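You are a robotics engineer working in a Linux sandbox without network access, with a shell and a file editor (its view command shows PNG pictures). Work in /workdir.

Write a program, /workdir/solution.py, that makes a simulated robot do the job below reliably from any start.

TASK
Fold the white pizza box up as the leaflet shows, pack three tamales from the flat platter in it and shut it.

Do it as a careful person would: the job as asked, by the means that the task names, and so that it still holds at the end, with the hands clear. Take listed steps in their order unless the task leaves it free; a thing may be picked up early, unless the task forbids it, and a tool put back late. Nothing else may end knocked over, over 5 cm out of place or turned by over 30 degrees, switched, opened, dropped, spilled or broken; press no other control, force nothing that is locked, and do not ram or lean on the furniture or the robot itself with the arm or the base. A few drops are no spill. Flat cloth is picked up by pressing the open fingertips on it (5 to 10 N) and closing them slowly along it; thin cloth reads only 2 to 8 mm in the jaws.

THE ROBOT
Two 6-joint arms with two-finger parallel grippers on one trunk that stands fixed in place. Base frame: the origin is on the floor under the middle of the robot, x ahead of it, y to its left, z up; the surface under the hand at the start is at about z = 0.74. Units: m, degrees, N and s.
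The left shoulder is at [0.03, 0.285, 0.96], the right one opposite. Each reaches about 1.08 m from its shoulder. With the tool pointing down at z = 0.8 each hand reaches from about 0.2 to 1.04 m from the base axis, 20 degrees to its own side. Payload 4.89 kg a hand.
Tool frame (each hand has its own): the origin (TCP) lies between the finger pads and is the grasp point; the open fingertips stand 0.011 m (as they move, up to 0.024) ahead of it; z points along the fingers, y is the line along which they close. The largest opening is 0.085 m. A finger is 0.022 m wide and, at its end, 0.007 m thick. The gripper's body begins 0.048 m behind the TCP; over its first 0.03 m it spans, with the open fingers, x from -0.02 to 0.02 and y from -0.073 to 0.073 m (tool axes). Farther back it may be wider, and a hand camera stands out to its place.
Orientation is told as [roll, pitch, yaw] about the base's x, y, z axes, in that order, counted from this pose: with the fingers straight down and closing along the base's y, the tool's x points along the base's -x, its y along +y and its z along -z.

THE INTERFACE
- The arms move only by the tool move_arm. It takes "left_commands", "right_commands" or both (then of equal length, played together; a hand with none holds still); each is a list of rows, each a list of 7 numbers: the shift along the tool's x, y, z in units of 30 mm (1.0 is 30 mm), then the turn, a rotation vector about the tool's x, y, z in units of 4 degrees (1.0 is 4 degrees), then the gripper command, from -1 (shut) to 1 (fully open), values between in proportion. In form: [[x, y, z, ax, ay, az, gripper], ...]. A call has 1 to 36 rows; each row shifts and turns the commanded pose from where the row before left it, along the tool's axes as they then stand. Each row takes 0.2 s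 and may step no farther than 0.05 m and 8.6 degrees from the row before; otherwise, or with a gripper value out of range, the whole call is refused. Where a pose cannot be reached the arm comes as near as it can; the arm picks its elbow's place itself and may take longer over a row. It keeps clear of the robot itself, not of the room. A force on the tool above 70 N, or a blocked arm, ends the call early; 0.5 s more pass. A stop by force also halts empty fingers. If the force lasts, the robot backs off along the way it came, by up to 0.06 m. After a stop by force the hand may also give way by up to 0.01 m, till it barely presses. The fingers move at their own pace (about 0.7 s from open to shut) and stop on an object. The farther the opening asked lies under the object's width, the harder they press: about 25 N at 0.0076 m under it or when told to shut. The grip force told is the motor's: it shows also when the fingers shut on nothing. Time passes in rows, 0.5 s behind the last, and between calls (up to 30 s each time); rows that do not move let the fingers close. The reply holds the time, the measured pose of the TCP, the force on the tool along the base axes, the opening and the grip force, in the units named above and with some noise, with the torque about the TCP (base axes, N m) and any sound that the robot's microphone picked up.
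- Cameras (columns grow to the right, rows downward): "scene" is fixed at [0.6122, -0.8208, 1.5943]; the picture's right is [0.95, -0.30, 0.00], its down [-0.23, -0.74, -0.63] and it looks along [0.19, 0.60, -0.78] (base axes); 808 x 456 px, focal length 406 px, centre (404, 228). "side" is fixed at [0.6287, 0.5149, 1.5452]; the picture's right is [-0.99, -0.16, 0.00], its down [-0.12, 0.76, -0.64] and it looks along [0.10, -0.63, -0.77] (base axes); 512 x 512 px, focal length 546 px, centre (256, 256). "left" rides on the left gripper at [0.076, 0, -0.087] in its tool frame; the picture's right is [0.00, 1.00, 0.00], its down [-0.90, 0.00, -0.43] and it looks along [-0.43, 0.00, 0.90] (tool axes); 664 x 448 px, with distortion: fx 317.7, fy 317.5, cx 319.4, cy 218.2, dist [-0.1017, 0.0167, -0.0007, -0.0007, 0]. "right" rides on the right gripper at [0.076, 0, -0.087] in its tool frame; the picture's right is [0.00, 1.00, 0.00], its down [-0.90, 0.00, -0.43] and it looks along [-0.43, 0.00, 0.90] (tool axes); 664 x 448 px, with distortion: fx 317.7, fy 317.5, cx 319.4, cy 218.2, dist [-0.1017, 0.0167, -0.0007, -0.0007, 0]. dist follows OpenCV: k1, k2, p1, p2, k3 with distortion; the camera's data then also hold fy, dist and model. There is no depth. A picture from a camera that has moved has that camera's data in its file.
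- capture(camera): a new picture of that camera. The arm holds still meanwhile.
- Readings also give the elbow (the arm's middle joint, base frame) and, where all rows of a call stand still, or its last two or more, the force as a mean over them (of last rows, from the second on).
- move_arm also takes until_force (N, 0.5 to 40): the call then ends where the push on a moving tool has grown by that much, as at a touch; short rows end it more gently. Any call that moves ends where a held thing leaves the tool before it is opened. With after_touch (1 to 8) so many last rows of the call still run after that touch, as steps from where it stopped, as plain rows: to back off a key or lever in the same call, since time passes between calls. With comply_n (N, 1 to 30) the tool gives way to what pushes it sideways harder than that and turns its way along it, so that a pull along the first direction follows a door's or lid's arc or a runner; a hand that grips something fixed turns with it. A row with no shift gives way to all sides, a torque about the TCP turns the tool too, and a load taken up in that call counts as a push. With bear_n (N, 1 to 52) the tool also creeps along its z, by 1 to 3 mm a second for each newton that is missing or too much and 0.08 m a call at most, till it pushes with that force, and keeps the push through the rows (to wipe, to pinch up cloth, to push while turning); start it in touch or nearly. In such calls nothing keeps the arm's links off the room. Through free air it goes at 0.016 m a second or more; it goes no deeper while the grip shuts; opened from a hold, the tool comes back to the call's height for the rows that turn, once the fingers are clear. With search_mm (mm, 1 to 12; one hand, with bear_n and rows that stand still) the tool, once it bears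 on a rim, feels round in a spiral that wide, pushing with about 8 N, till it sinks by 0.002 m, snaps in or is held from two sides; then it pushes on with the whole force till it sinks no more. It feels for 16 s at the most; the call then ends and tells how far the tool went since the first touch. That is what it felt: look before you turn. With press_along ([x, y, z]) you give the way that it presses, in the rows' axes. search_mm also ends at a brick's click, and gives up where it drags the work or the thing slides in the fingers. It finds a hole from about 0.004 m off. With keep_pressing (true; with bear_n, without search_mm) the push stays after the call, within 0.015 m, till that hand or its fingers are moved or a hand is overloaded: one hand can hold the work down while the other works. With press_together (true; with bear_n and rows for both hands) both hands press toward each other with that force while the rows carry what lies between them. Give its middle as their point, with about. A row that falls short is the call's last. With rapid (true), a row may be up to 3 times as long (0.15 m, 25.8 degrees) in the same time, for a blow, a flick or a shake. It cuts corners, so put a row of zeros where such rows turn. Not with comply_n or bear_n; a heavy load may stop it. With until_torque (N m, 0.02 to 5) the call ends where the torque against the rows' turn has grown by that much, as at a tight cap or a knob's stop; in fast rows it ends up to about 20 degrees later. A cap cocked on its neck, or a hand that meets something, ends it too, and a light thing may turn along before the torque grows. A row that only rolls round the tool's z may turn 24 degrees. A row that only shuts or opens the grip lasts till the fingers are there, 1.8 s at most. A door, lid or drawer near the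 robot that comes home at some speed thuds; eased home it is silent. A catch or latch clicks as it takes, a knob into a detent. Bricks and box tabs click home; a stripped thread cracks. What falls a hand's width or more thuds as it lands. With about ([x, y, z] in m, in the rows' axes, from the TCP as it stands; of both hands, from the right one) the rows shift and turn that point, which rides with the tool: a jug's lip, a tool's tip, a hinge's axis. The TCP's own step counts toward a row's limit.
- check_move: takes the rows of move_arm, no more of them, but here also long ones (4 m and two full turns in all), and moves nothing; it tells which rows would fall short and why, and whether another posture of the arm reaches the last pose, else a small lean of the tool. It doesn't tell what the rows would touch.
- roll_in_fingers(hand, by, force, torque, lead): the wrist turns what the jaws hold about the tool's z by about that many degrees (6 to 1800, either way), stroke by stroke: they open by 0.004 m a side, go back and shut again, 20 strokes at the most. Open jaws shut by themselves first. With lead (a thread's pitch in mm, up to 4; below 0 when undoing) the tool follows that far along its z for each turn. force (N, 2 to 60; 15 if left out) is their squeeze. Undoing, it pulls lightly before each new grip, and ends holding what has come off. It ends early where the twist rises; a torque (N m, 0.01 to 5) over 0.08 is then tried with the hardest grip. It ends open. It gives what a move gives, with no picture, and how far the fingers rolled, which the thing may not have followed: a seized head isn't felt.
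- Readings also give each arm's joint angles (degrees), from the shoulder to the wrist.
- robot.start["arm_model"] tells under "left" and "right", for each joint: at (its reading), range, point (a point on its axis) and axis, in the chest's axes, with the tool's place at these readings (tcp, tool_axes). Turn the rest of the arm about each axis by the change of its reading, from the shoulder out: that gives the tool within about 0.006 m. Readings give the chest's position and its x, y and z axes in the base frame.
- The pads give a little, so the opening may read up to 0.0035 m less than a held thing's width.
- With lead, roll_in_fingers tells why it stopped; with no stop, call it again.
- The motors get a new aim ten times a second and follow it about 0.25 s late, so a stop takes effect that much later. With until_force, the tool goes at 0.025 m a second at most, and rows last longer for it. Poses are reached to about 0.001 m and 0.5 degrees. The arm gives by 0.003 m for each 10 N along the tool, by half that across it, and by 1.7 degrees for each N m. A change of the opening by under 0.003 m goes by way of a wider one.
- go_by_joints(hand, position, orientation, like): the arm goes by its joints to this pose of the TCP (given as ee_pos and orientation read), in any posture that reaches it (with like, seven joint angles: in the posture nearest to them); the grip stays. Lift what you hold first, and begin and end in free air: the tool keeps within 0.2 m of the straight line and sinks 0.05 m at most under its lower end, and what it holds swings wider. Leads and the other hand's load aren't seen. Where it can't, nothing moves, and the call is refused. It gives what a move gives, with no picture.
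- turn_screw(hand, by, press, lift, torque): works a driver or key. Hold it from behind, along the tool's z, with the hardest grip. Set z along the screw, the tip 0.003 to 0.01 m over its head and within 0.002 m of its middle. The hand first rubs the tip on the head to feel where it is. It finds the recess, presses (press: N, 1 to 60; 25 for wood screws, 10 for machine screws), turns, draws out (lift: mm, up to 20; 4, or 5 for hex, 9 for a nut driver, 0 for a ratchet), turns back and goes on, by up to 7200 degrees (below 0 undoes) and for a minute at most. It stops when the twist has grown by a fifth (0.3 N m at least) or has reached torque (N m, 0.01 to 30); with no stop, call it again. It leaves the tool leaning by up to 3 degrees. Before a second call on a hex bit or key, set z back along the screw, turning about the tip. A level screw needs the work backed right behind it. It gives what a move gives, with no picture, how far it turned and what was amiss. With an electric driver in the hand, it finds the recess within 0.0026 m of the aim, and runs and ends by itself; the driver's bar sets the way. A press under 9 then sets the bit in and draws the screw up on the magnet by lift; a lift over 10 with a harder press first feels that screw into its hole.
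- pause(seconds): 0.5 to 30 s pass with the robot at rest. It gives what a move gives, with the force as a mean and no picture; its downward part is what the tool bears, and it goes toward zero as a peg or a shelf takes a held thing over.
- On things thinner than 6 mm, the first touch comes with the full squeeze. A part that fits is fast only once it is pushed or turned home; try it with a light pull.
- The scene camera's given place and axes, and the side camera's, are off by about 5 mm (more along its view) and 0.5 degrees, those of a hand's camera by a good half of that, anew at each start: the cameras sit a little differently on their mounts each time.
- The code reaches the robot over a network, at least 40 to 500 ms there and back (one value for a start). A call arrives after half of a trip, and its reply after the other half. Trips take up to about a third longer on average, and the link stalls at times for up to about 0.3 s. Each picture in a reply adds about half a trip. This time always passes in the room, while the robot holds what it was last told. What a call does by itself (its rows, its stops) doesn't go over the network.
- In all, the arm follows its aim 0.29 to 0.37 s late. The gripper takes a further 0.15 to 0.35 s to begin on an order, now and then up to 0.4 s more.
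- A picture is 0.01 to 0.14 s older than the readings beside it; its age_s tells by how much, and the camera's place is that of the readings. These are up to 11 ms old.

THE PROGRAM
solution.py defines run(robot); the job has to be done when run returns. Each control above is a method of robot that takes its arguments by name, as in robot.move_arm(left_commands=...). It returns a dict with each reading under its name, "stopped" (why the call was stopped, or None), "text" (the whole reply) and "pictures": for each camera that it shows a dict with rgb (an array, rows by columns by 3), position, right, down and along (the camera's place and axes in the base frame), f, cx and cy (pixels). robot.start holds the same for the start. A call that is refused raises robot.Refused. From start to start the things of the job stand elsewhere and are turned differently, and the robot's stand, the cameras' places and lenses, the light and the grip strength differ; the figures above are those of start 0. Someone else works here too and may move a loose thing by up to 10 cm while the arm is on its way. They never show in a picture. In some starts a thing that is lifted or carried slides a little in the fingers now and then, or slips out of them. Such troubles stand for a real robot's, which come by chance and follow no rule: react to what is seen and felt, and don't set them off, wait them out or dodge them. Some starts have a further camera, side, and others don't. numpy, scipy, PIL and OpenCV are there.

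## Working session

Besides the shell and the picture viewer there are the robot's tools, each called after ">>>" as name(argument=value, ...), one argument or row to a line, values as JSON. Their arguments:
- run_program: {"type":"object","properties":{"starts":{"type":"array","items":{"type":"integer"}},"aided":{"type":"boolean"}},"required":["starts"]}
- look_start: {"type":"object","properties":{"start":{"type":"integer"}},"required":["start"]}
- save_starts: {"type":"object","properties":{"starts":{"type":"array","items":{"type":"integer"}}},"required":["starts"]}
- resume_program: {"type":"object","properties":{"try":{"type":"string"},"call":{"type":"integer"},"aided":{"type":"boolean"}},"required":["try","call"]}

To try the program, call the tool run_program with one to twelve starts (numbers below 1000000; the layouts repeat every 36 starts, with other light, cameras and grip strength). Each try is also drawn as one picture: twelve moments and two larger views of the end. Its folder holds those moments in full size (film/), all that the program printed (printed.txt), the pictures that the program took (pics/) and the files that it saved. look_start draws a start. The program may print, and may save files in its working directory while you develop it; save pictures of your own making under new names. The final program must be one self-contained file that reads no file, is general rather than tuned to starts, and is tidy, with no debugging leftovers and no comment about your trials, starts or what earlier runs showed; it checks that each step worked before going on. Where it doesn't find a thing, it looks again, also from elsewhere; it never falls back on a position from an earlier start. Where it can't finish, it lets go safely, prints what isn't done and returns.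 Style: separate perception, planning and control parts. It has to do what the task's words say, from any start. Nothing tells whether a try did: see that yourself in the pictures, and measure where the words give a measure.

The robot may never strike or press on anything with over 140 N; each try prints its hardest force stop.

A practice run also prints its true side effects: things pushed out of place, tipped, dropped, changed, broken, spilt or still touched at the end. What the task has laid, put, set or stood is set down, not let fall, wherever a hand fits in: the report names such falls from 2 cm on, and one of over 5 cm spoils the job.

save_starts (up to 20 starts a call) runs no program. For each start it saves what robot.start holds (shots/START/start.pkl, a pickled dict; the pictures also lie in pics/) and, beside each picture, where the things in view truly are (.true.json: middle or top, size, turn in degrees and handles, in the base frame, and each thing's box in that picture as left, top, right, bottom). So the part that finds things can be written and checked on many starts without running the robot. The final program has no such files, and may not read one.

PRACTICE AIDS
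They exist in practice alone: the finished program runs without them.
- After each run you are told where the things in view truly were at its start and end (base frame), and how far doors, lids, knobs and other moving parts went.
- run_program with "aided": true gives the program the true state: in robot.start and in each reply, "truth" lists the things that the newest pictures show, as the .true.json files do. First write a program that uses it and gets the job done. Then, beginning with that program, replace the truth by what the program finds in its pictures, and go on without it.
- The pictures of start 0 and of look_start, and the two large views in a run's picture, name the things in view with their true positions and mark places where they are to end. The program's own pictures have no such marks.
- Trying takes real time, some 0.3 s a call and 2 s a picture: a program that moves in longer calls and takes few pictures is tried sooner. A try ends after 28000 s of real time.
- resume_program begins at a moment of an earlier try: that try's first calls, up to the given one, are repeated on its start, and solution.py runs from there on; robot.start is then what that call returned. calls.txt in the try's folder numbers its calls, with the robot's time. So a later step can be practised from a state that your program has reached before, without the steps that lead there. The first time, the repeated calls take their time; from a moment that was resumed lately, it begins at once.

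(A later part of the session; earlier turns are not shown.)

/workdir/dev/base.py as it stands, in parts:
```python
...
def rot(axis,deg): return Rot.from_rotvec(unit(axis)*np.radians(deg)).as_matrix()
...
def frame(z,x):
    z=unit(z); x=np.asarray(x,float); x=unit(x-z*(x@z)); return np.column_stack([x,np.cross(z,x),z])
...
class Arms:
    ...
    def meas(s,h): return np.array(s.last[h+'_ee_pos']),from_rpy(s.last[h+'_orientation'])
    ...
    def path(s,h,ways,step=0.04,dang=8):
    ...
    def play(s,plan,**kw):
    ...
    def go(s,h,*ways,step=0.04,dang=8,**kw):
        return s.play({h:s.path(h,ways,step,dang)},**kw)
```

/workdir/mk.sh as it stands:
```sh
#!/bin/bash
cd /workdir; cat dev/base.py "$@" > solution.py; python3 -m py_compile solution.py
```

View /workdir/pics/l004.png

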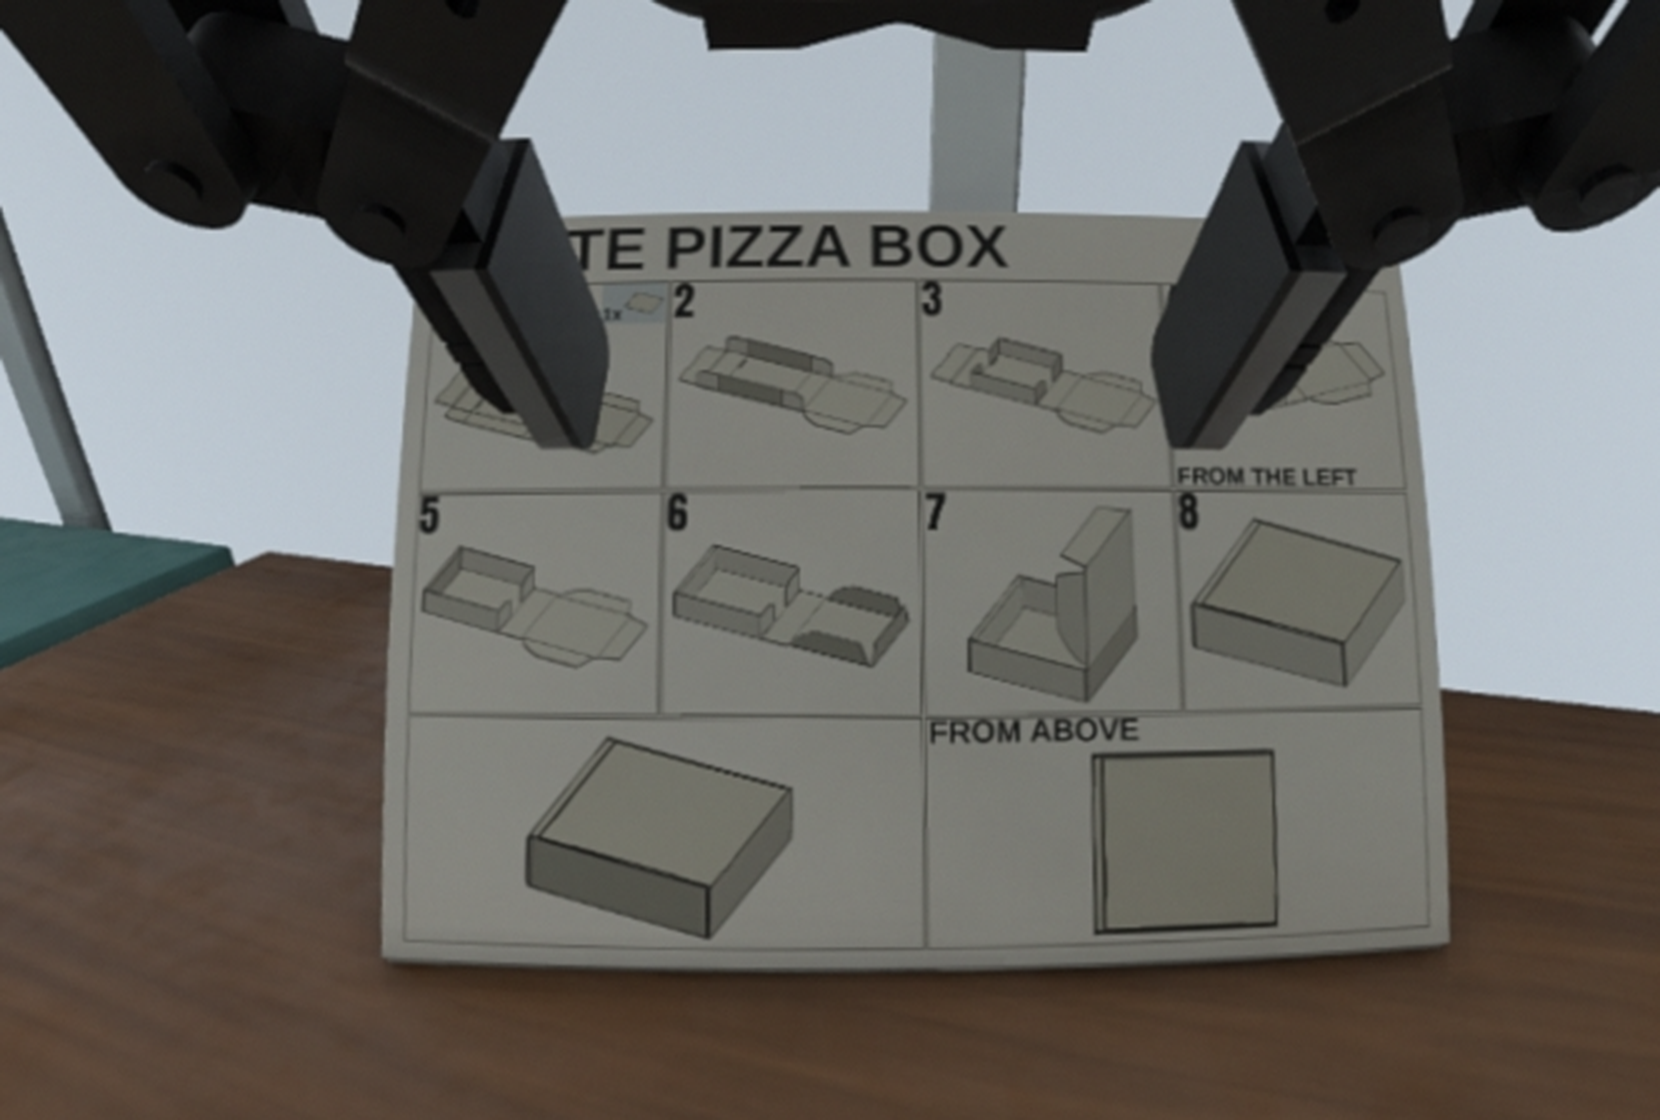

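View /workdir/pics/l007.png

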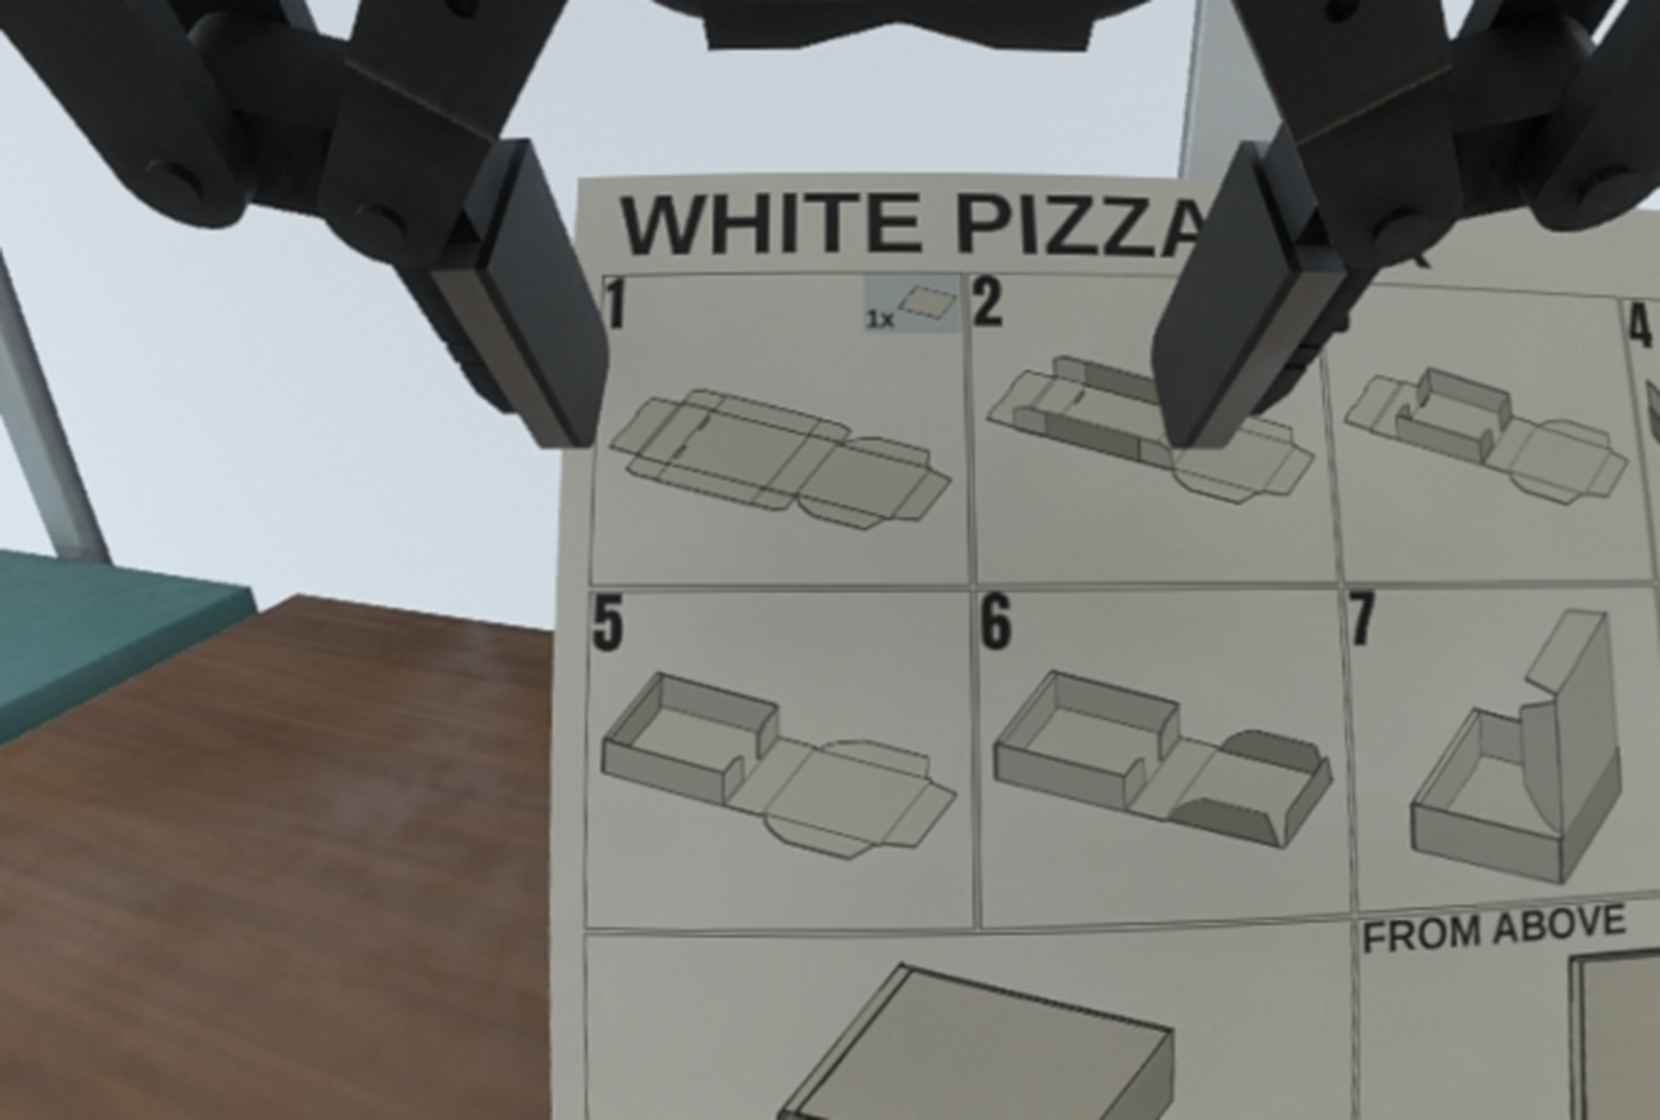

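View /workdir/pics/l009.png

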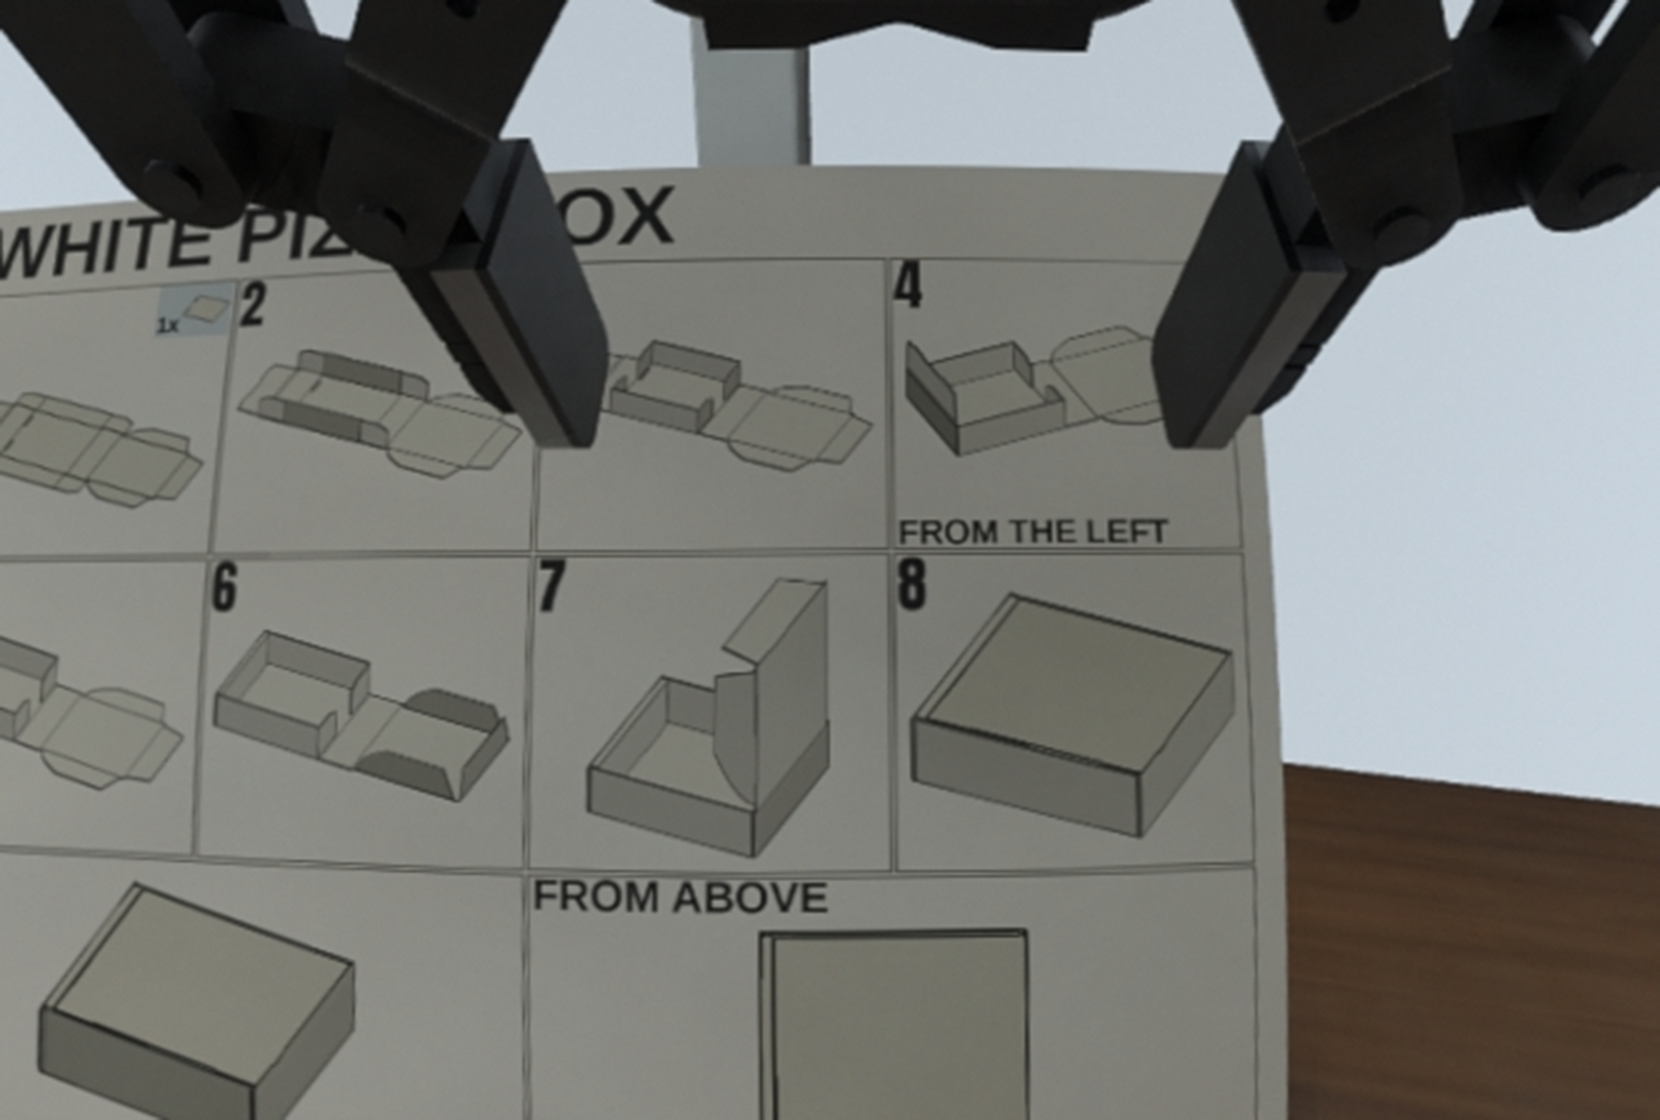

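View /workdir/pics/l002.png

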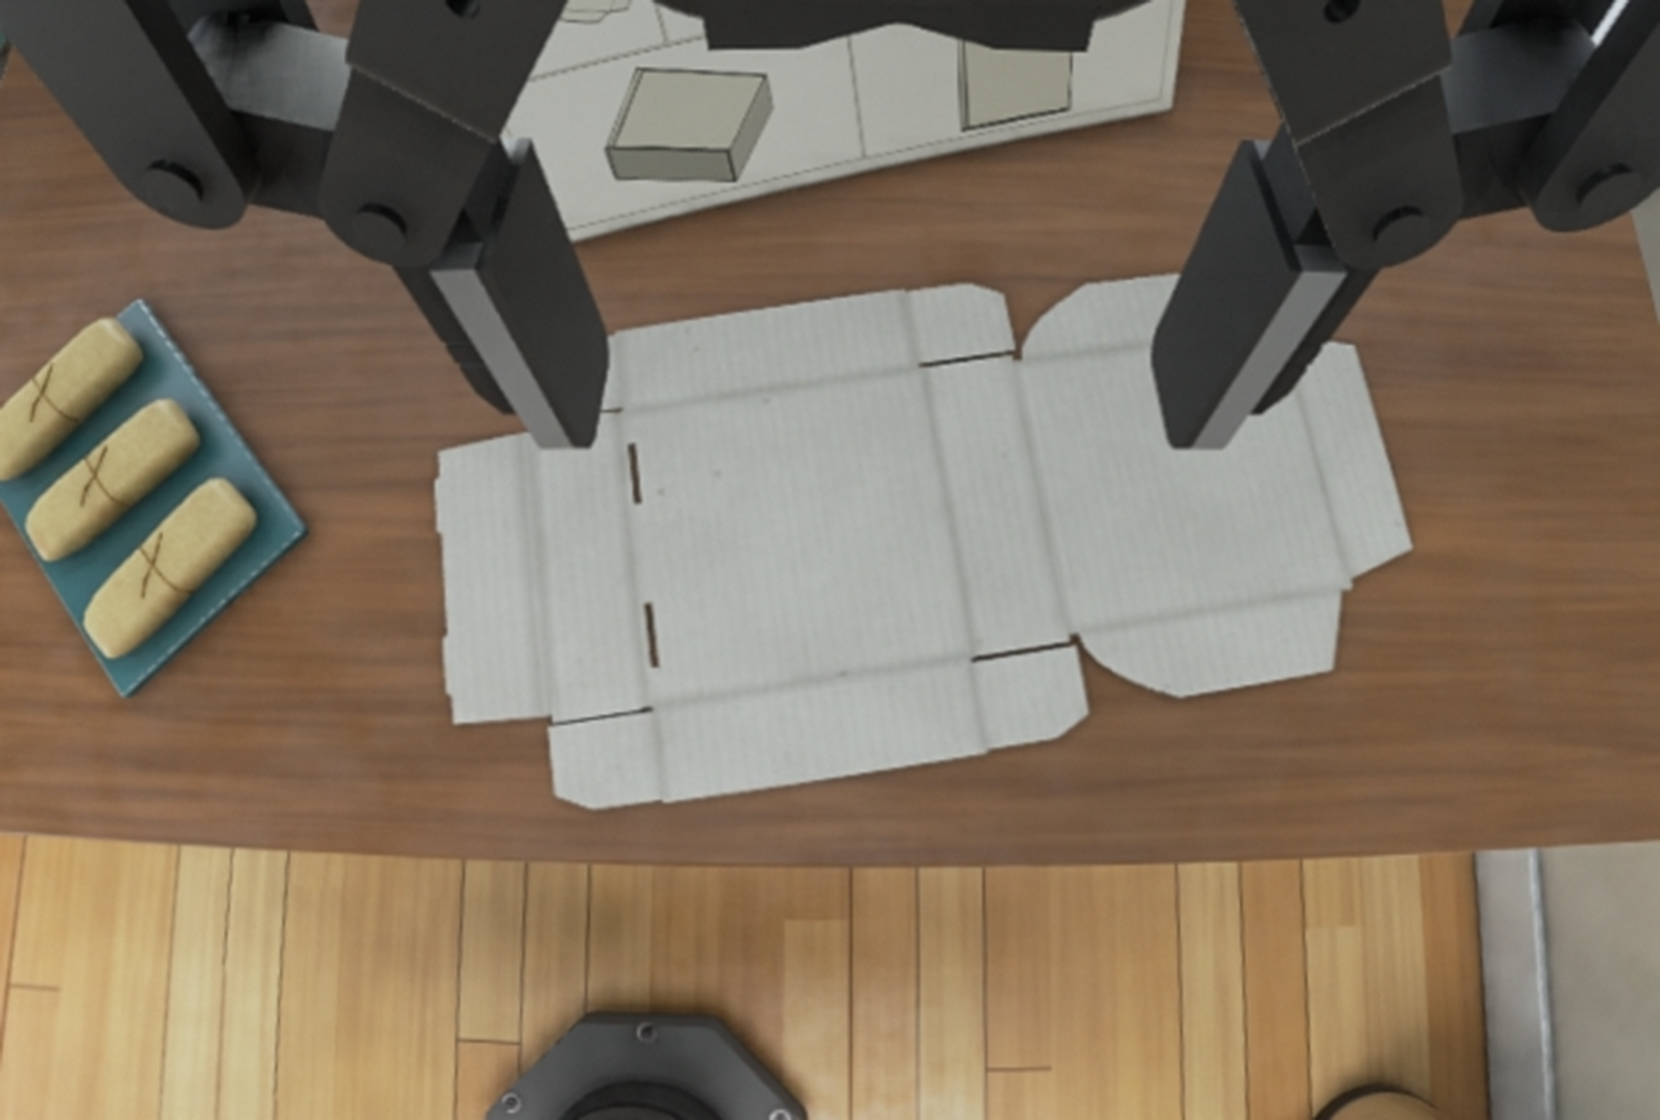

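```bash
cd /workdir; cat > dev/geo.py <<'E'
import json,glob,numpy as np,collections
acc=collections.defaultdict(list); poses={}; leaf={}
for s in range(36):
    th={}
    for f in glob.glob(f'shots/{s}/pics/*.true.json'):
        for t in json.load(open(f))['things']: th[t['name']]=t
    b=th['white pizza box']; c=np.array(b['centre'][:2])
    P=lambda n:np.array(th['white pizza box '+n]['centre'][:2])
    far=[n for n in('lid flap','lid','back wall') if 'white pizza box '+n in th][0]
    near=[n for n in('inner wall','wall top','front wall') if 'white pizza box '+n in th][0]
    v=P(far)-P(near); v/=np.linalg.norm(v); u=np.array([v[1],-v[0]])
    if 'pizza box leaflet' in th: print(s,th['pizza box leaflet'])
    for n,t in th.items():
        if 'white pizza' not in n: continue
        for k in('centre','pivot','top'):
            if k in t: d=np.array(t[k][:2])-c; acc[n,k].append([d@u,d@v,t[k][2]])
        if 'handles' in t: d=np.array(t['handles'][0][:2])-c; acc[n,'h'].append([d@u,d@v,t['handles'][0][2]])
for k in sorted(acc): print(k[0][16:],k[1],len(acc[k]),np.round(np.mean(acc[k],0)*1000,1))
E
python3 dev/geo.py | tail -45; python3 dev/geo.py | head -5
cat > dev/rect.py <<'E'
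import json,cv2,numpy as np
def load(path):
    d=json.load(open(path+'.json')); d={k:(np.array(v) if isinstance(v,list) else v) for k,v in d.items()}
    d['rgb']=cv2.imread(path+'.png')[:,:,::-1].copy(); return d
def project(p,X):
    D=np.asarray(X,float)-p['position']; z=D@p['along']; x=D@p['right']/z; y=D@p['down']/z
    if 'dist' in p:
        k1,k2,p1,p2,k3=p['dist']; r=x*x+y*y; f=1+k1*r+k2*r*r+k3*r**3
        x,y=x*f+2*p1*x*y+p2*(r+2*x*x),y*f+p1*(r+2*y*y)+2*p2*x*y
    return np.stack([p['cx']+p['f']*x,p['cy']+p.get('fy',p['f'])*y],-1)
def rect(p,c,yaw,z,ur,vr,res):
    a=np.radians(yaw); u=np.array([np.cos(a),np.sin(a),0]); v=np.array([-np.sin(a),np.cos(a),0])
    U,V=np.meshgrid(np.arange(*ur,res),np.arange(*vr,res),indexing='ij')
    X=np.array([c[0],c[1],z])+U[...,None]*u+V[...,None]*v
    m=project(p,X).astype(np.float32)
    return cv2.remap(p['rgb'],m[...,0],m[...,1],cv2.INTER_CUBIC)
E
python3 - <<'E'
import sys; sys.path.insert(0,'/workdir/dev')
from rect import *
p=load('/workdir/runs/003_start0/pics/002_right')
im=rect(p,(0.751,-0.257),-171.2,0.743,(-0.16,0.16),(-0.22,0.38),0.0004).copy()
for v in range(-220,380,20):
    x=int((v+220)/0.4); cv2.line(im,(x,0),(x,10),(255,255,0),1); cv2.putText(im,str(v),(x-12,22),0,0.35,(255,255,0))
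for u in range(-160,160,20):
    y=int((u+160)/0.4); cv2.line(im,(0,y),(10,y),(255,255,0),1); cv2.putText(im,str(u),(12,y+4),0,0.35,(255,255,0))
cv2.imwrite('/workdir/pics/r.png',im[:,:,::-1])
E
```

```text
Traceback (most recent call last):
  File "/workdir/dev/geo.py", line 10, in <module>
    near=[n for n in('inner wall','wall top','front wall') if 'white pizza box '+n in th][0]
         ~~~~~~~~~~~~~~~~~~~~~~~~~~~~~~~~~~~~~~~~~~~~~~~~~~~~~~~~~~~~~~~~~~~~~~~~~~~~~~~~^^^
IndexError: list index out of range
Traceback (most recent call last):
  File "/workdir/dev/geo.py", line 10, in <module>
    near=[n for n in('inner wall','wall top','front wall') if 'white pizza box '+n in th][0]
         ~~~~~~~~~~~~~~~~~~~~~~~~~~~~~~~~~~~~~~~~~~~~~~~~~~~~~~~~~~~~~~~~~~~~~~~~~~~~~~~~^^^
IndexError: list index out of range
```

View /workdir/pics/r.png

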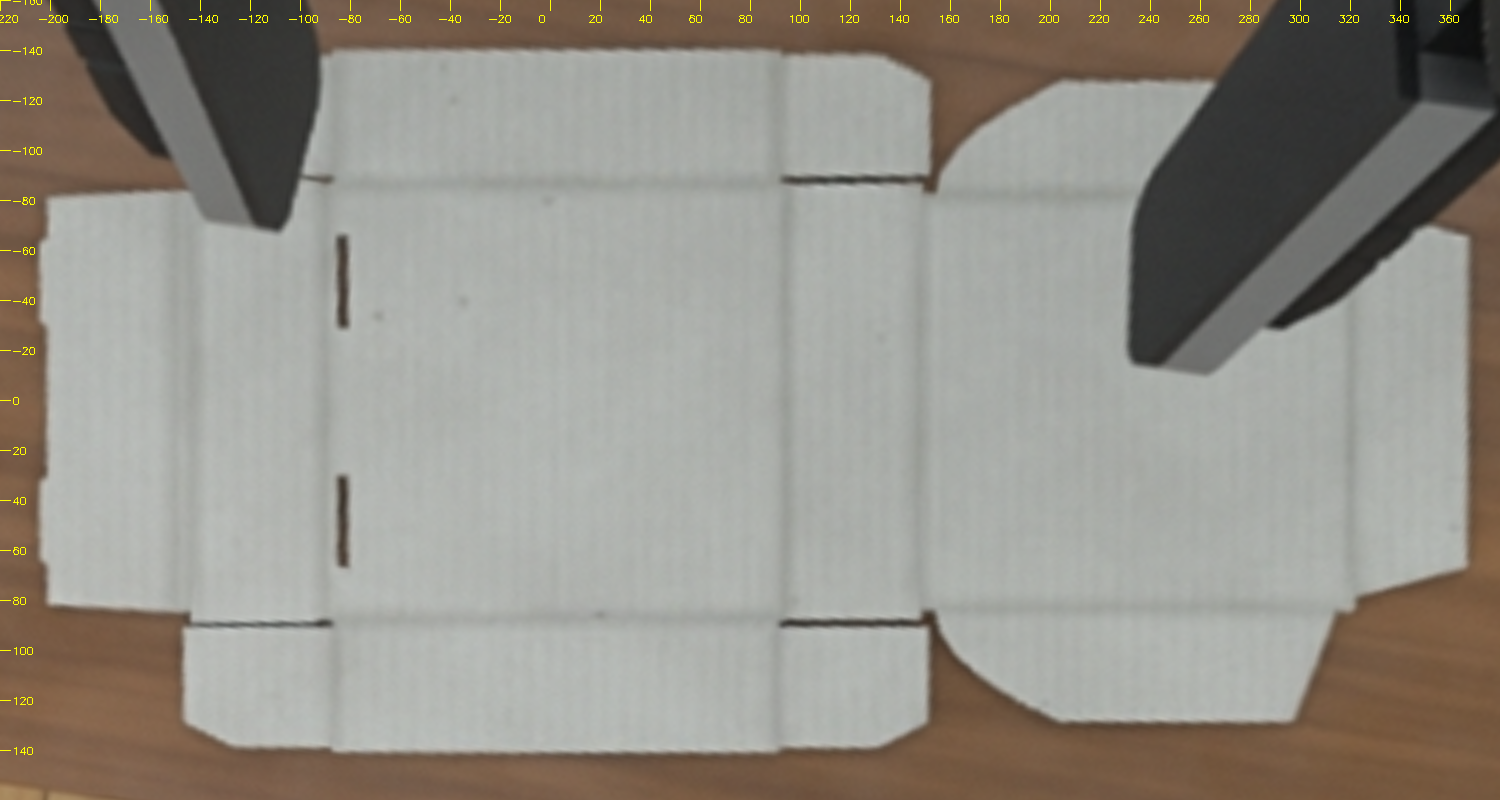

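```bash
cd /workdir; sed -i "s/    near=\[n for n in('inner wall','wall top','front wall') if 'white pizza box '+n in th\]\[0\]/    near=[n for n in('inner wall','wall top','front wall','inside') if 'white pizza box '+n in th][0]\n    th['white pizza box inside']['centre']=b['centre']/" dev/geo.py; python3 dev/geo.py | cut -c1-200
```

```text
Traceback (most recent call last):
  File "/workdir/dev/geo.py", line 9, in <module>
    far=[n for n in('lid flap','lid','back wall') if 'white pizza box '+n in th][0]
        ~~~~~~~~~~~~~~~~~~~~~~~~~~~~~~~~~~~~~~~~~~~~~~~~~~~~~~~~~~~~~~~~~~~~~~~~^^^
IndexError: list index out of range
```

```bash
cd /workdir; cat > dev/geo.py <<'E'
import json,glob,numpy as np,collections
acc=collections.defaultdict(list); poses={}; leaf={}
for s in range(36):
    th={}
    for f in glob.glob(f'shots/{s}/pics/*.true.json'):
        for t in json.load(open(f))['things']: th[t['name']]=t
    b=th['white pizza box']; c=np.array(b['centre'][:2])
    P=lambda n:np.array(th['white pizza box '+n]['centre'][:2])
    far=[n for n in('lid flap','lid','back wall') if 'white pizza box '+n in th]
    near=[n for n in('inner wall','wall top','front wall') if 'white pizza box '+n in th]
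    if 'pizza box leaflet' in th: t=th['pizza box leaflet']; print(s,b['centre'],b['yaw'],t['centre'],t['size'],t['yaw'])
    if not far or not near: continue
    v=P(far[0])-P(near[0]); v/=np.linalg.norm(v); u=np.array([v[1],-v[0]])
    for n,t in th.items():
        if 'white pizza' not in n: continue
        for k in('centre','pivot','top'):
            if k in t: d=np.array(t[k][:2])-c; acc[n,k].append([d@u,d@v,t[k][2]])
        if 'handles' in t: d=np.array(t['handles'][0][:2])-c; acc[n,'h'].append([d@u,d@v,t['handles'][0][2]])
for k in sorted(acc): print(k[0][16:],k[1],len(acc[k]),np.round(np.mean(acc[k],0)*1000,1))
E
python3 dev/geo.py
```

```text
 centre 30 [  0.   0. 741.]
back wall centre 30 [  0.  118.1 741. ]
back wall pivot 30 [  0.   91.7 741. ]
front wall centre 30 [ 1.000e-01 -1.183e+02  7.410e+02]
front wall pivot 30 [  0.  -91.6 741. ]
inner wall centre 19 [   0.  -177.5  741. ]
inner wall h 19 [   0.  -195.8  741. ]
inner wall pivot 19 [   0.  -151.4  741. ]
inside top 30 [1.00e-01 1.70e+00 7.43e+02]
left back ear centre 18 [-112.9  117.6  741. ]
left back ear h 18 [-102.5  140.2  741. ]
left back ear pivot 18 [-113.7   88.1  741. ]
left front ear centre 6 [-113.  -117.4  741. ]
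left front ear h 6 [-102.5 -140.2  741. ]
left front ear pivot 6 [-113.6  -88.1  741. ]
left lid wing centre 7 [-102.7  234.5  741. ]
left lid wing h 7 [-118.8  247.1  741. ]
left lid wing pivot 7 [-81.7 231.4 741. ]
left side centre 20 [-113.1   -0.   741. ]
left side pivot 20 [-8.65e+01 -2.00e-01  7.41e+02]
lid centre 22 [1.000e-01 2.311e+02 7.410e+02]
lid pivot 22 [1.000e-01 1.446e+02 7.410e+02]
lid flap centre 10 [1.000e-01 3.393e+02 7.410e+02]
lid flap h 10 [2.000e-01 3.545e+02 7.410e+02]
lid flap pivot 10 [1.000e-01 3.175e+02 7.410e+02]
right back ear centre 29 [112.9 117.6 741. ]
right back ear h 29 [108.8 140.2 741. ]
right back ear pivot 29 [113.8  88.1 741. ]
right front ear centre 27 [ 113.  -117.5  741. ]
right front ear h 27 [ 108.7 -140.2  741. ]
right front ear pivot 27 [113.8 -88.2 741. ]
right lid wing centre 27 [102.8 234.7 741. ]
right lid wing h 27 [118.9 247.  741. ]
right lid wing pivot 27 [ 82.1 231.4 741. ]
right side centre 29 [113.2  -0.  741. ]
right side pivot 29 [ 8.65e+01 -1.00e-01  7.41e+02]
wall top centre 23 [   0.  -148.3  741. ]
wall top pivot 23 [ 1.000e-01 -1.446e+02  7.410e+02]
```

```bash
cd /workdir; cat >> dev/base.py <<'E'
def tip_ahead(w):
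    return 0.011+0.013*np.sqrt(max(0,1-(w/0.085)**2)) if w>0 else 0.024
SH={'right side':'RS','left side':'LS','right front ear':'RF','left front ear':'LF','right back ear':'RB','left back ear':'LB','front wall':'FW','wall top':'WT','inner wall':'IW','back wall':'BW','lid':'LID','right lid wing':'RW','left lid wing':'LW','lid flap':'FL'}
def things(r):
    t=r.get('truth',[])
    if isinstance(t,dict): t=t.get('things',t)
    return t
def tell(A,tag='',r=None):
    r=r or A.last; o=[]
    for t in things(r):
        n=t['name'][16:]
        if n in SH and abs(t['now'])>0.5: o.append(f"{SH[n]}={t['now']:.0f}")
        if t['name']=='white pizza box': o.insert(0,f"box={t['centre']} {t['yaw']} t{t['tilt']}")
    L=A.last
    print(f"[{tag}] t={L['time_s']}",' '.join(o),'| FL',L['left_ft_force'],'FR',L['right_ft_force'],'z',L['left_ee_pos'][2],L['right_ee_pos'][2],'stop' if L['stopped'] else '')
class Box:
    def __init__(s,c,yaw,z=0.74):
        s.o=np.array([c[0],c[1],z]); s.R=rot((0,0,1),yaw); s.U,s.V,s.Z=s.R.T
    def at(s,u,v,z): return s.o+s.R@np.array([u,v,z])/1000
    def dir(s,u,v,z): return s.R@np.array([u,v,z],float)
    def pose(s,uvz,zdir,xdir,ahead=0.024):
        R=frame(s.dir(*zdir),s.dir(*xdir)); return s.at(*uvz)-R[:,2]*ahead,R
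def sd(a): return np.sin(np.radians(a))
def cd(a): return np.cos(np.radians(a))
E
cat > dev/e2.py <<'E'
def run(robot):
    A=Arms(robot); B=Box((0.751,-0.257),-171.2)
    print(type(robot.start['truth']), str(robot.start['truth'])[:200])
    zl=(0,sd(35),-cd(35)); X=(1,0,0); D=(0,0,-1)
    A.play({'left':A.path('left',[(*B.pose((-30,-70,120),zl,X),-1),B.pose((-30,-70,20),zl,X)]),
            'right':A.path('right',[(*B.pose((160,40,120),D,X),-1),B.pose((160,40,12),D,X)])}); tell(A,'above')
    A.go('left',B.pose((-30,-70,-5),zl,X),step=0.004,until_force=5); tell(A,'ltouch'); print(A.last['text'][:200])
    A.go('left',(None,),(None,),(None,),bear_n=20,keep_pressing=True); tell(A,'lpress')
    A.go('right',B.pose((160,40,-5),D,X),step=0.002,until_force=3); tell(A,'rtouch')
    A.go('right',(None,),(None,),(None,)); tell(A,'rtouch')
    p,_=A.meas('right'); ahead=p[2]-0.74; print('ahead',ahead)
    P=lambda u,z: B.pose((u+11,40,z),D,X,ahead)
    A.go('right',P(149,1.0)); tell(A,'up')
    A.go('right',P(135,1.0),step=0.001,until_force=4); tell(A,'edge')
    p,_=A.meas('right'); ue=(p-B.o)@B.U*1000-11; print('edge',ue)
    robot.capture(camera='right');tell(A,'edge',robot.capture(camera='side'))
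    r=ue-86.5
    for a in (5,10,20,30):
        A.go('right',P(86.5+r*cd(a),1+r*sd(a)),step=0.002); tell(A,f'a{a}')
    tell(A,'edge',robot.capture(camera='side'))
    for u in (120,110,100,88):
        A.go('right',P(u,28),(None,),(None,),(None,),step=0.004); tell(A,f'u{u}')
    A.go('right',P(150,28),step=0.006); tell(A,f'rel')
    A.last=robot.pause(seconds=5); tell(A,'rel5')
    for a in (110,130,150,170):
        ws=[P(88,32)]+[P(86.5+34*cd(b)+1.5*sd(b),1.5+34*sd(b)-1.5*cd(b)) for b in range(100,a+1,10)]
        A.go('right',*ws,(None,),(None,),(None,),step=0.008); tell(A,f'fold{a}')
        A.go('right',*ws[::-1],P(150,32),step=0.008); tell(A,f'rel')
        A.last=robot.pause(seconds=5); tell(A,'rel5')
    A.last=robot.pause(seconds=30); tell(A,'rel35')
    tell(A,'edge',robot.capture(camera='side'))
E
./mk.sh dev/e2.py
```

```text
(no output)
```

>>> run_program(
  starts=[0],
  aided=true,
)

```text
start 0: the program ran to its end; ended at 122 s after 34 calls; force stops 0; side effects: tamale box is still touched; picture: runs/004_start0/film.png
truly, at the start (base frame, m): white pizza box middle [0.751, -0.257, 0.741], turned -171.0 degrees; tamale middle [0.725, 0.111, 0.759], turned 137.0 degrees; white pizza box inside top [0.751, -0.258, 0.743], turned -171.0 degrees; tamale middle [0.835, 0.214, 0.759], turned 136.0 degrees; tamale middle [0.78, 0.162, 0.759], turned 131.0 degrees; white pizza box right side middle [0.639, -0.274, 0.741], turned to 0.0 degrees (shut 90.0, open 0.0); white pizza box right back ear middle [0.657, -0.39, 0.741], turned to 0.0 degrees (shut 90.0, open 0.0); white pizza box right front ear middle [0.621, -0.158, 0.741], turned to -0.0 degrees (shut 90.0, open 0.0); flat platter middle [0.78, 0.162, 0.744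], turned 133.0 degrees; white pizza box back wall middle [0.769, -0.373, 0.741], turned to -0.0 degrees (shut 90.0, open 0.0); white pizza box front wall middle [0.733, -0.14, 0.741], turned to -0.0 degrees (shut 90.0, open 0.0); white pizza box right lid wing middle [0.685, -0.504, 0.741], turned to 0.0 degrees (shut 90.0, open 0.0); white pizza box wall top middle [0.728, -0.11, 0.741], turned to -0.0 degrees (shut 90.0, open 0.0); white pizza box inner wall middle [0.724, -0.081, 0.741], turned to -0.0 degrees (shut 90.0, open 0.0); white pizza box lid middle [0.786, -0.485, 0.741], turned to 0.0 degrees (shut 90.0, open 0.0); white pizza box left side middle [0.863, -0.239, 0.741], turned to 0.0 degrees (shut 90.0, open 0.0)
truly, at the end (base frame, m): white pizza box middle [0.754, -0.264, 0.741], turned -171.0 degrees; tamale middle [0.725, 0.111, 0.759], turned 137.0 degrees; white pizza box inside top [0.754, -0.266, 0.743], turned -171.0 degrees; tamale middle [0.835, 0.214, 0.759], turned 136.0 degrees; tamale middle [0.78, 0.162, 0.759], turned 131.0 degrees; white pizza box front wall middle [0.737, -0.147, 0.742], turned to 0.0 degrees (shut 90.0, open 0.0); white pizza box wall top middle [0.732, -0.118, 0.742], turned to -0.0 degrees (shut 90.0, open 0.0); white pizza box right side middle [0.642, -0.281, 0.741], turned to 0.0 degrees (shut 90.0, open 0.0); white pizza box left front ear middle [0.848, -0.131, 0.742], turned to 0.0 degrees (shut 90.0, open 0.0); white pizza box inner wall middle [0.728, -0.089, 0.742], turned to -0.0 degrees (shut 90.0, open 0.0); white pizza box right back ear middle [0.66, -0.397, 0.742], turned to -0.0 degrees (shut 90.0, open 0.0); white pizza box left side middle [0.866, -0.248, 0.742], turned to 0.0 degrees (shut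 90.0, open 0.0); white pizza box right front ear middle [0.625, -0.165, 0.742], turned to 0.0 degrees (shut 90.0, open 0.0); white pizza box back wall middle [0.772, -0.381, 0.741], turned to 0.0 degrees (shut 90.0, open 0.0); white pizza box left back ear middle [0.883, -0.364, 0.742], turned to 0.0 degrees (shut 90.0, open 0.0); white pizza box right lid wing middle [0.687, -0.512, 0.742], turned to 0.0 degrees (shut 90.0, open 0.0)
truly, parts that move: white pizza box right side turns from 90 (shut) to 0 (open) degrees: 0 at the start, 0 to 0.1 on the way, 0 at the end; white pizza box right back ear turns from 90 (shut) to 0 (open) degrees: 0 at the start, 0 to 0 on the way, -0 at the end; white pizza box right front ear turns from 90 (shut) to 0 (open) degrees: -0 at the start, -0 to -0 on the way, 0 at the end; white pizza box back wall turns from 90 (shut) to 0 (open) degrees: -0 at the start, -0 to -0 on the way, 0 at the end; white pizza box front wall turns from 90 (shut) to 0 (open) degrees: -0 at the start, -0 to -0 on the way, 0 at the end; white pizza box right lid wing turns from 90 (shut) to 0 (open) degrees: 0 at the start, 0 to 0 on the way, 0 at the end; white pizza box wall top turns from 90 (shut) to 0 (open) degrees: -0 at the start, -0 to -0 on the way, -0 at the end; white pizza box inner wall turns from 90 (shut) to 0 (open) degrees: -0 at the start, -0 to -0 on the way, -0 at the end
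20.2] FR [-0.1, -0.2, 0.3] z 0.7636 0.7827 
[a30] t=22.1 box=[0.754, -0.263, 0.741] -171.0 t0 | FL [-2.2, 6.4, 19.9] FR [-1.2, 0.3, 1.2] z 0.7636 0.7911 
[edge] t=22.1 box=[0.754, -0.263, 0.741] -171.0 t0 | FL [-2.2, 6.4, 19.9] FR [-1.2, 0.3, 1.2] z 0.7636 0.7911 
[u120] t=24.2 box=[0.754, -0.263, 0.741] -171.0 t0 | FL [-2.2, 7.0, 20.9] FR [0.2, 0.1, -1.1] z 0.7636 0.7911 
[u110] t=26.1 box=[0.754, -0.263, 0.741] -171.0 t0 | FL [-1.0, 6.3, 20.2] FR [0.3, 0.3, 1.0] z 0.7636 0.7927 
[u100] t=28.0 box=[0.754, -0.263, 0.741] -171.0 t0 | FL [-2.0, 5.9, 20.3] FR [-0.6, 0.3, 0.1] z 0.7636 0.7927 
[u88] t=29.9 box=[0.754, -0.263, 0.741] -171.0 t0 | FL [-2.0, 6.2, 19.4] FR [-0.1, 0.4, 0.2] z 0.7636 0.7922 
[rel] t=32.8 box=[0.754, -0.263, 0.741] -171.0 t0 | FL [-0.9, 6.0, 20.1] FR [-0.7, -0.6, 0.3] z 0.7637 0.7917 
[rel5] t=38.4 box=[0.754, -0.263, 0.741] -171.0 t0 | FL [-1.3, 5.3, 19.2] FR [-0.1, -0.2, -1.0] z 0.7637 0.7915 
[fold110] t=41.7 box=[0.754, -0.263, 0.741] -171.0 t0 | FL [-0.3, 4.9, 19.8] FR [-0.6, 0.7, 0.0] z 0.7637 0.799 
[rel] t=44.6 box=[0.754, -0.263, 0.741] -171.0 t0 | FL [-0.7, 4.9, 19.5] FR [0.0, -0.1, -0.6] z 0.7637 0.7964 
[rel5] t=50.2 box=[0.754, -0.264, 0.741] -171.0 t0 | FL [-0.6, 3.3, 20.5] FR [-0.5, -0.5, 0.7] z 0.7637 0.7964 
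[fold130] t=54.0 box=[0.754, -0.264, 0.741] -171.0 t0 | FL [-2.4, 5.1, 21.8] FR [-0.3, -0.3, -0.4] z 0.7636 0.792 
[rel] t=57.2 box=[0.754, -0.264, 0.741] -171.0 t0 | FL [-1.9, 4.8, 20.7] FR [-0.3, 0.6, 0.4] z 0.7636 0.7963 
[rel5] t=62.9 box=[0.754, -0.264, 0.741] -171.0 t0 | FL [-1.9, 4.7, 20.7] FR [-0.8, 0.3, -0.7] z 0.7636 0.7962 
[fold150] t=67.2 box=[0.754, -0.264, 0.741] -171.0 t0 | FL [-2.2, 3.4, 20.2] FR [-0.4, 0.4, -0.2] z 0.7636 0.7846 
[rel] t=70.9 box=[0.754, -0.264, 0.741] -171.0 t0 | FL [-2.0, 3.9, 20.4] FR [-0.3, 0.0, 0.0] z 0.7636 0.7959 
[rel5] t=76.5 box=[0.754, -0.264, 0.741] -171.0 t0 | FL [0.1, 3.1, 21.2] FR [0.0, -0.7, -0.3] z 0.7636 0.7958 
[fold170] t=81.0 box=[0.754, -0.264, 0.741] -171.0 t0 | FL [1.1, 4.1, 21.1] FR [0.0, 0.3, 0.8] z 0.7637 0.7729 
[rel] t=85.1 box=[0.754, -0.264, 0.741] -171.0 t0 | FL [0.6, 3.7, 21.3] FR [-0.3, 0.1, -0.4] z 0.7637 0.7963 
[rel5] t=90.8 box=[0.754, -0.264, 0.741] -171.0 t0 | FL [-0.5, 3.9, 20.4] FR [-0.3, 1.3, 0.4] z 0.7637 0.7962 
[rel35] t=121.4 box=[0.754, -0.264, 0.741] -171.0 t0 | FL [0.3, 2.5, 21.0] FR [-0.8, -0.1, -0.9] z 0.7637 0.7962 
[edge] t=121.4 box=[0.754, -0.264, 0.741] -171.0 t0 | FL [0.3, 2.5, 21.0] FR [-0.8, -0.1, -0.9] z 0.7637 0.7962
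```

```bash
cd /workdir; cat > last.sh <<'E'
#!/bin/bash
d=$(ls -d /workdir/runs/* | sort -V | tail -1); echo $d; cat $d/printed.txt
E
chmod +x last.sh; ./last.sh | head -24
```

```text
/workdir/runs/004_start0
<class 'list'> [{'name': 'white pizza box', 'centre': [0.751, -0.257, 0.741], 'size': [0.173, 0.183, 0.003], 'yaw': -171.0, 'tilt': 0, 'foot_top_z': [0.74, 0.743]}, {'name': 'tamale', 'centre': [0.725, 0.111, 0.759]
[above] t=3.8 box=[0.751, -0.257, 0.741] -171.0 t0 | FL [0.0, -0.2, 0.4] FR [0.6, 1.3, -0.2] z 0.782 0.7749 
STOPPED stopped in row 6 (left hand): the force on the tool changed by as much as was asked; the commanded pose now lies on the row's line, as far along as the tool got
[ltouch] t=5.7 box=[0.751, -0.257, 0.741] -171.0 t0 | FL [0.5, -0.2, 0.0] FR [0.5, -0.4, 0.5] z 0.7649 0.7748 stop
time_s: 5.7
left_ee_pos: [0.7666, -0.1702, 0.7649]
left_orientation: [-34.8, 0.0, 8.6]
left_ft_force: [0.5, -0.2, 0.0]
left_torque: [-0.02, 0.0, 0.04]
left_opening: 0.0
left_grip_force: 19.5
left_join
[lpress] t=7.0 box=[0.753, -0.261, 0.741] -171.0 t0 | FL [-0.8, 5.5, 14.2] FR [-0.2, 0.0, 0.3] z 0.7635 0.7751 
STOPPED stopped in row 8 (right hand): the force on the tool changed by as much as was asked; the commanded pose now lies on the row's line, as far along as the tool got
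[rtouch] t=9.2 box=[0.754, -0.262, 0.741] -171.0 t0 | FL [-3.4, 8.2, 19.3] FR [-1.3, -0.3, 2.1] z 0.7634 0.7638 stop
[rtouch] t=11.3 box=[0.754, -0.262, 0.741] -171.0 t0 | FL [-3.2, 7.1, 18.8] FR [-1.9, 0.3, 2.0] z 0.7634 0.764 
ahead 0.02400000000000002
[up] t=12.3 box=[0.754, -0.262, 0.741] -171.0 t0 | FL [-3.8, 6.2, 19.2] FR [-0.8, -0.7, 0.3] z 0.7634 0.7647 
STOPPED stopped in row 14 (right hand): the force on the tool changed by as much as was asked; the commanded pose now lies on the row's line, as far along as the tool got
[edge] t=15.7 box=[0.754, -0.263, 0.741] -171.0 t0 | FL [-2.0, 5.4, 19.1] FR [-0.5, 0.0, 0.1] z 0.7634 0.7646 stop
edge 137.81952820808013
[edge] t=15.7 box=[0.754, -0.263, 0.741] -171.0 t0 | FL [-2.0, 5.4, 19.1] FR [-0.5, 0.0, 0.1] z 0.7634 0.7646 stop
[a5] t=17.3 box=[0.754, -0.263, 0.741] -171.0 t0 | FL [-1.8, 4.7, 18.7] FR [0.3, 0.2, 0.3] z 0.7634 0.77 
```

```bash
cd /workdir; cat > dev/e2.py <<'E'
def run(robot):
    A=Arms(robot); B=Box((0.751,-0.257),-171.2)
    zl=(0,sd(35),-cd(35)); X=(1,0,0); D=(0,0,-1)
    P=lambda u,z: B.pose((u+11,40,z),D,X)
    A.play({'left':A.path('left',[(*B.pose((-30,-70,120),zl,X),-1),B.pose((-30,-70,20),zl,X)]),
            'right':A.path('right',[(*P(146,120),-1),P(146,12)])}); tell(A,'above')
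    A.play({'left':A.path('left',[B.pose((-30,-70,2),zl,X)],0.005),'right':A.path('right',[P(146,0.7)],0.004)}); tell(A,'down')
    A.go('right',P(138.2,0.7),step=0.002); tell(A,'edge')
    r=138.2-86.5
    for a in (4,10,20,30):
        A.go('right',P(86.5+r*cd(a),.7+r*sd(a)),step=0.002); tell(A,f'a{a}')
    if not any(t.get('now',0)>5 for t in things(A.last)): return
    for u in (120,100,88):
        A.go('right',P(u,28),(None,),(None,),(None,),step=0.005); tell(A,f'u{u}')
    A.go('right',P(150,28),step=0.012); tell(A,f'rel')
    A.last=robot.pause(seconds=2); tell(A,'rel2')
    for a in (115,140,170):
        ws=[P(88,32)]+[P(86.5+34*cd(b)+1.5*sd(b),1.5+34*sd(b)-1.5*cd(b)) for b in np.linspace(100,a,(a-90)//10)]
        A.go('right',*ws,(None,),(None,),(None,),step=0.012); tell(A,f'fold{a}')
        A.go('right',*ws[::-1],P(150,32),step=0.012); tell(A,f'rel')
        A.last=robot.pause(seconds=1); tell(A,'rel1')
    A.last=robot.pause(seconds=5); tell(A,'rel6')
E
./mk.sh dev/e2.py
```

```text
(no output)
```

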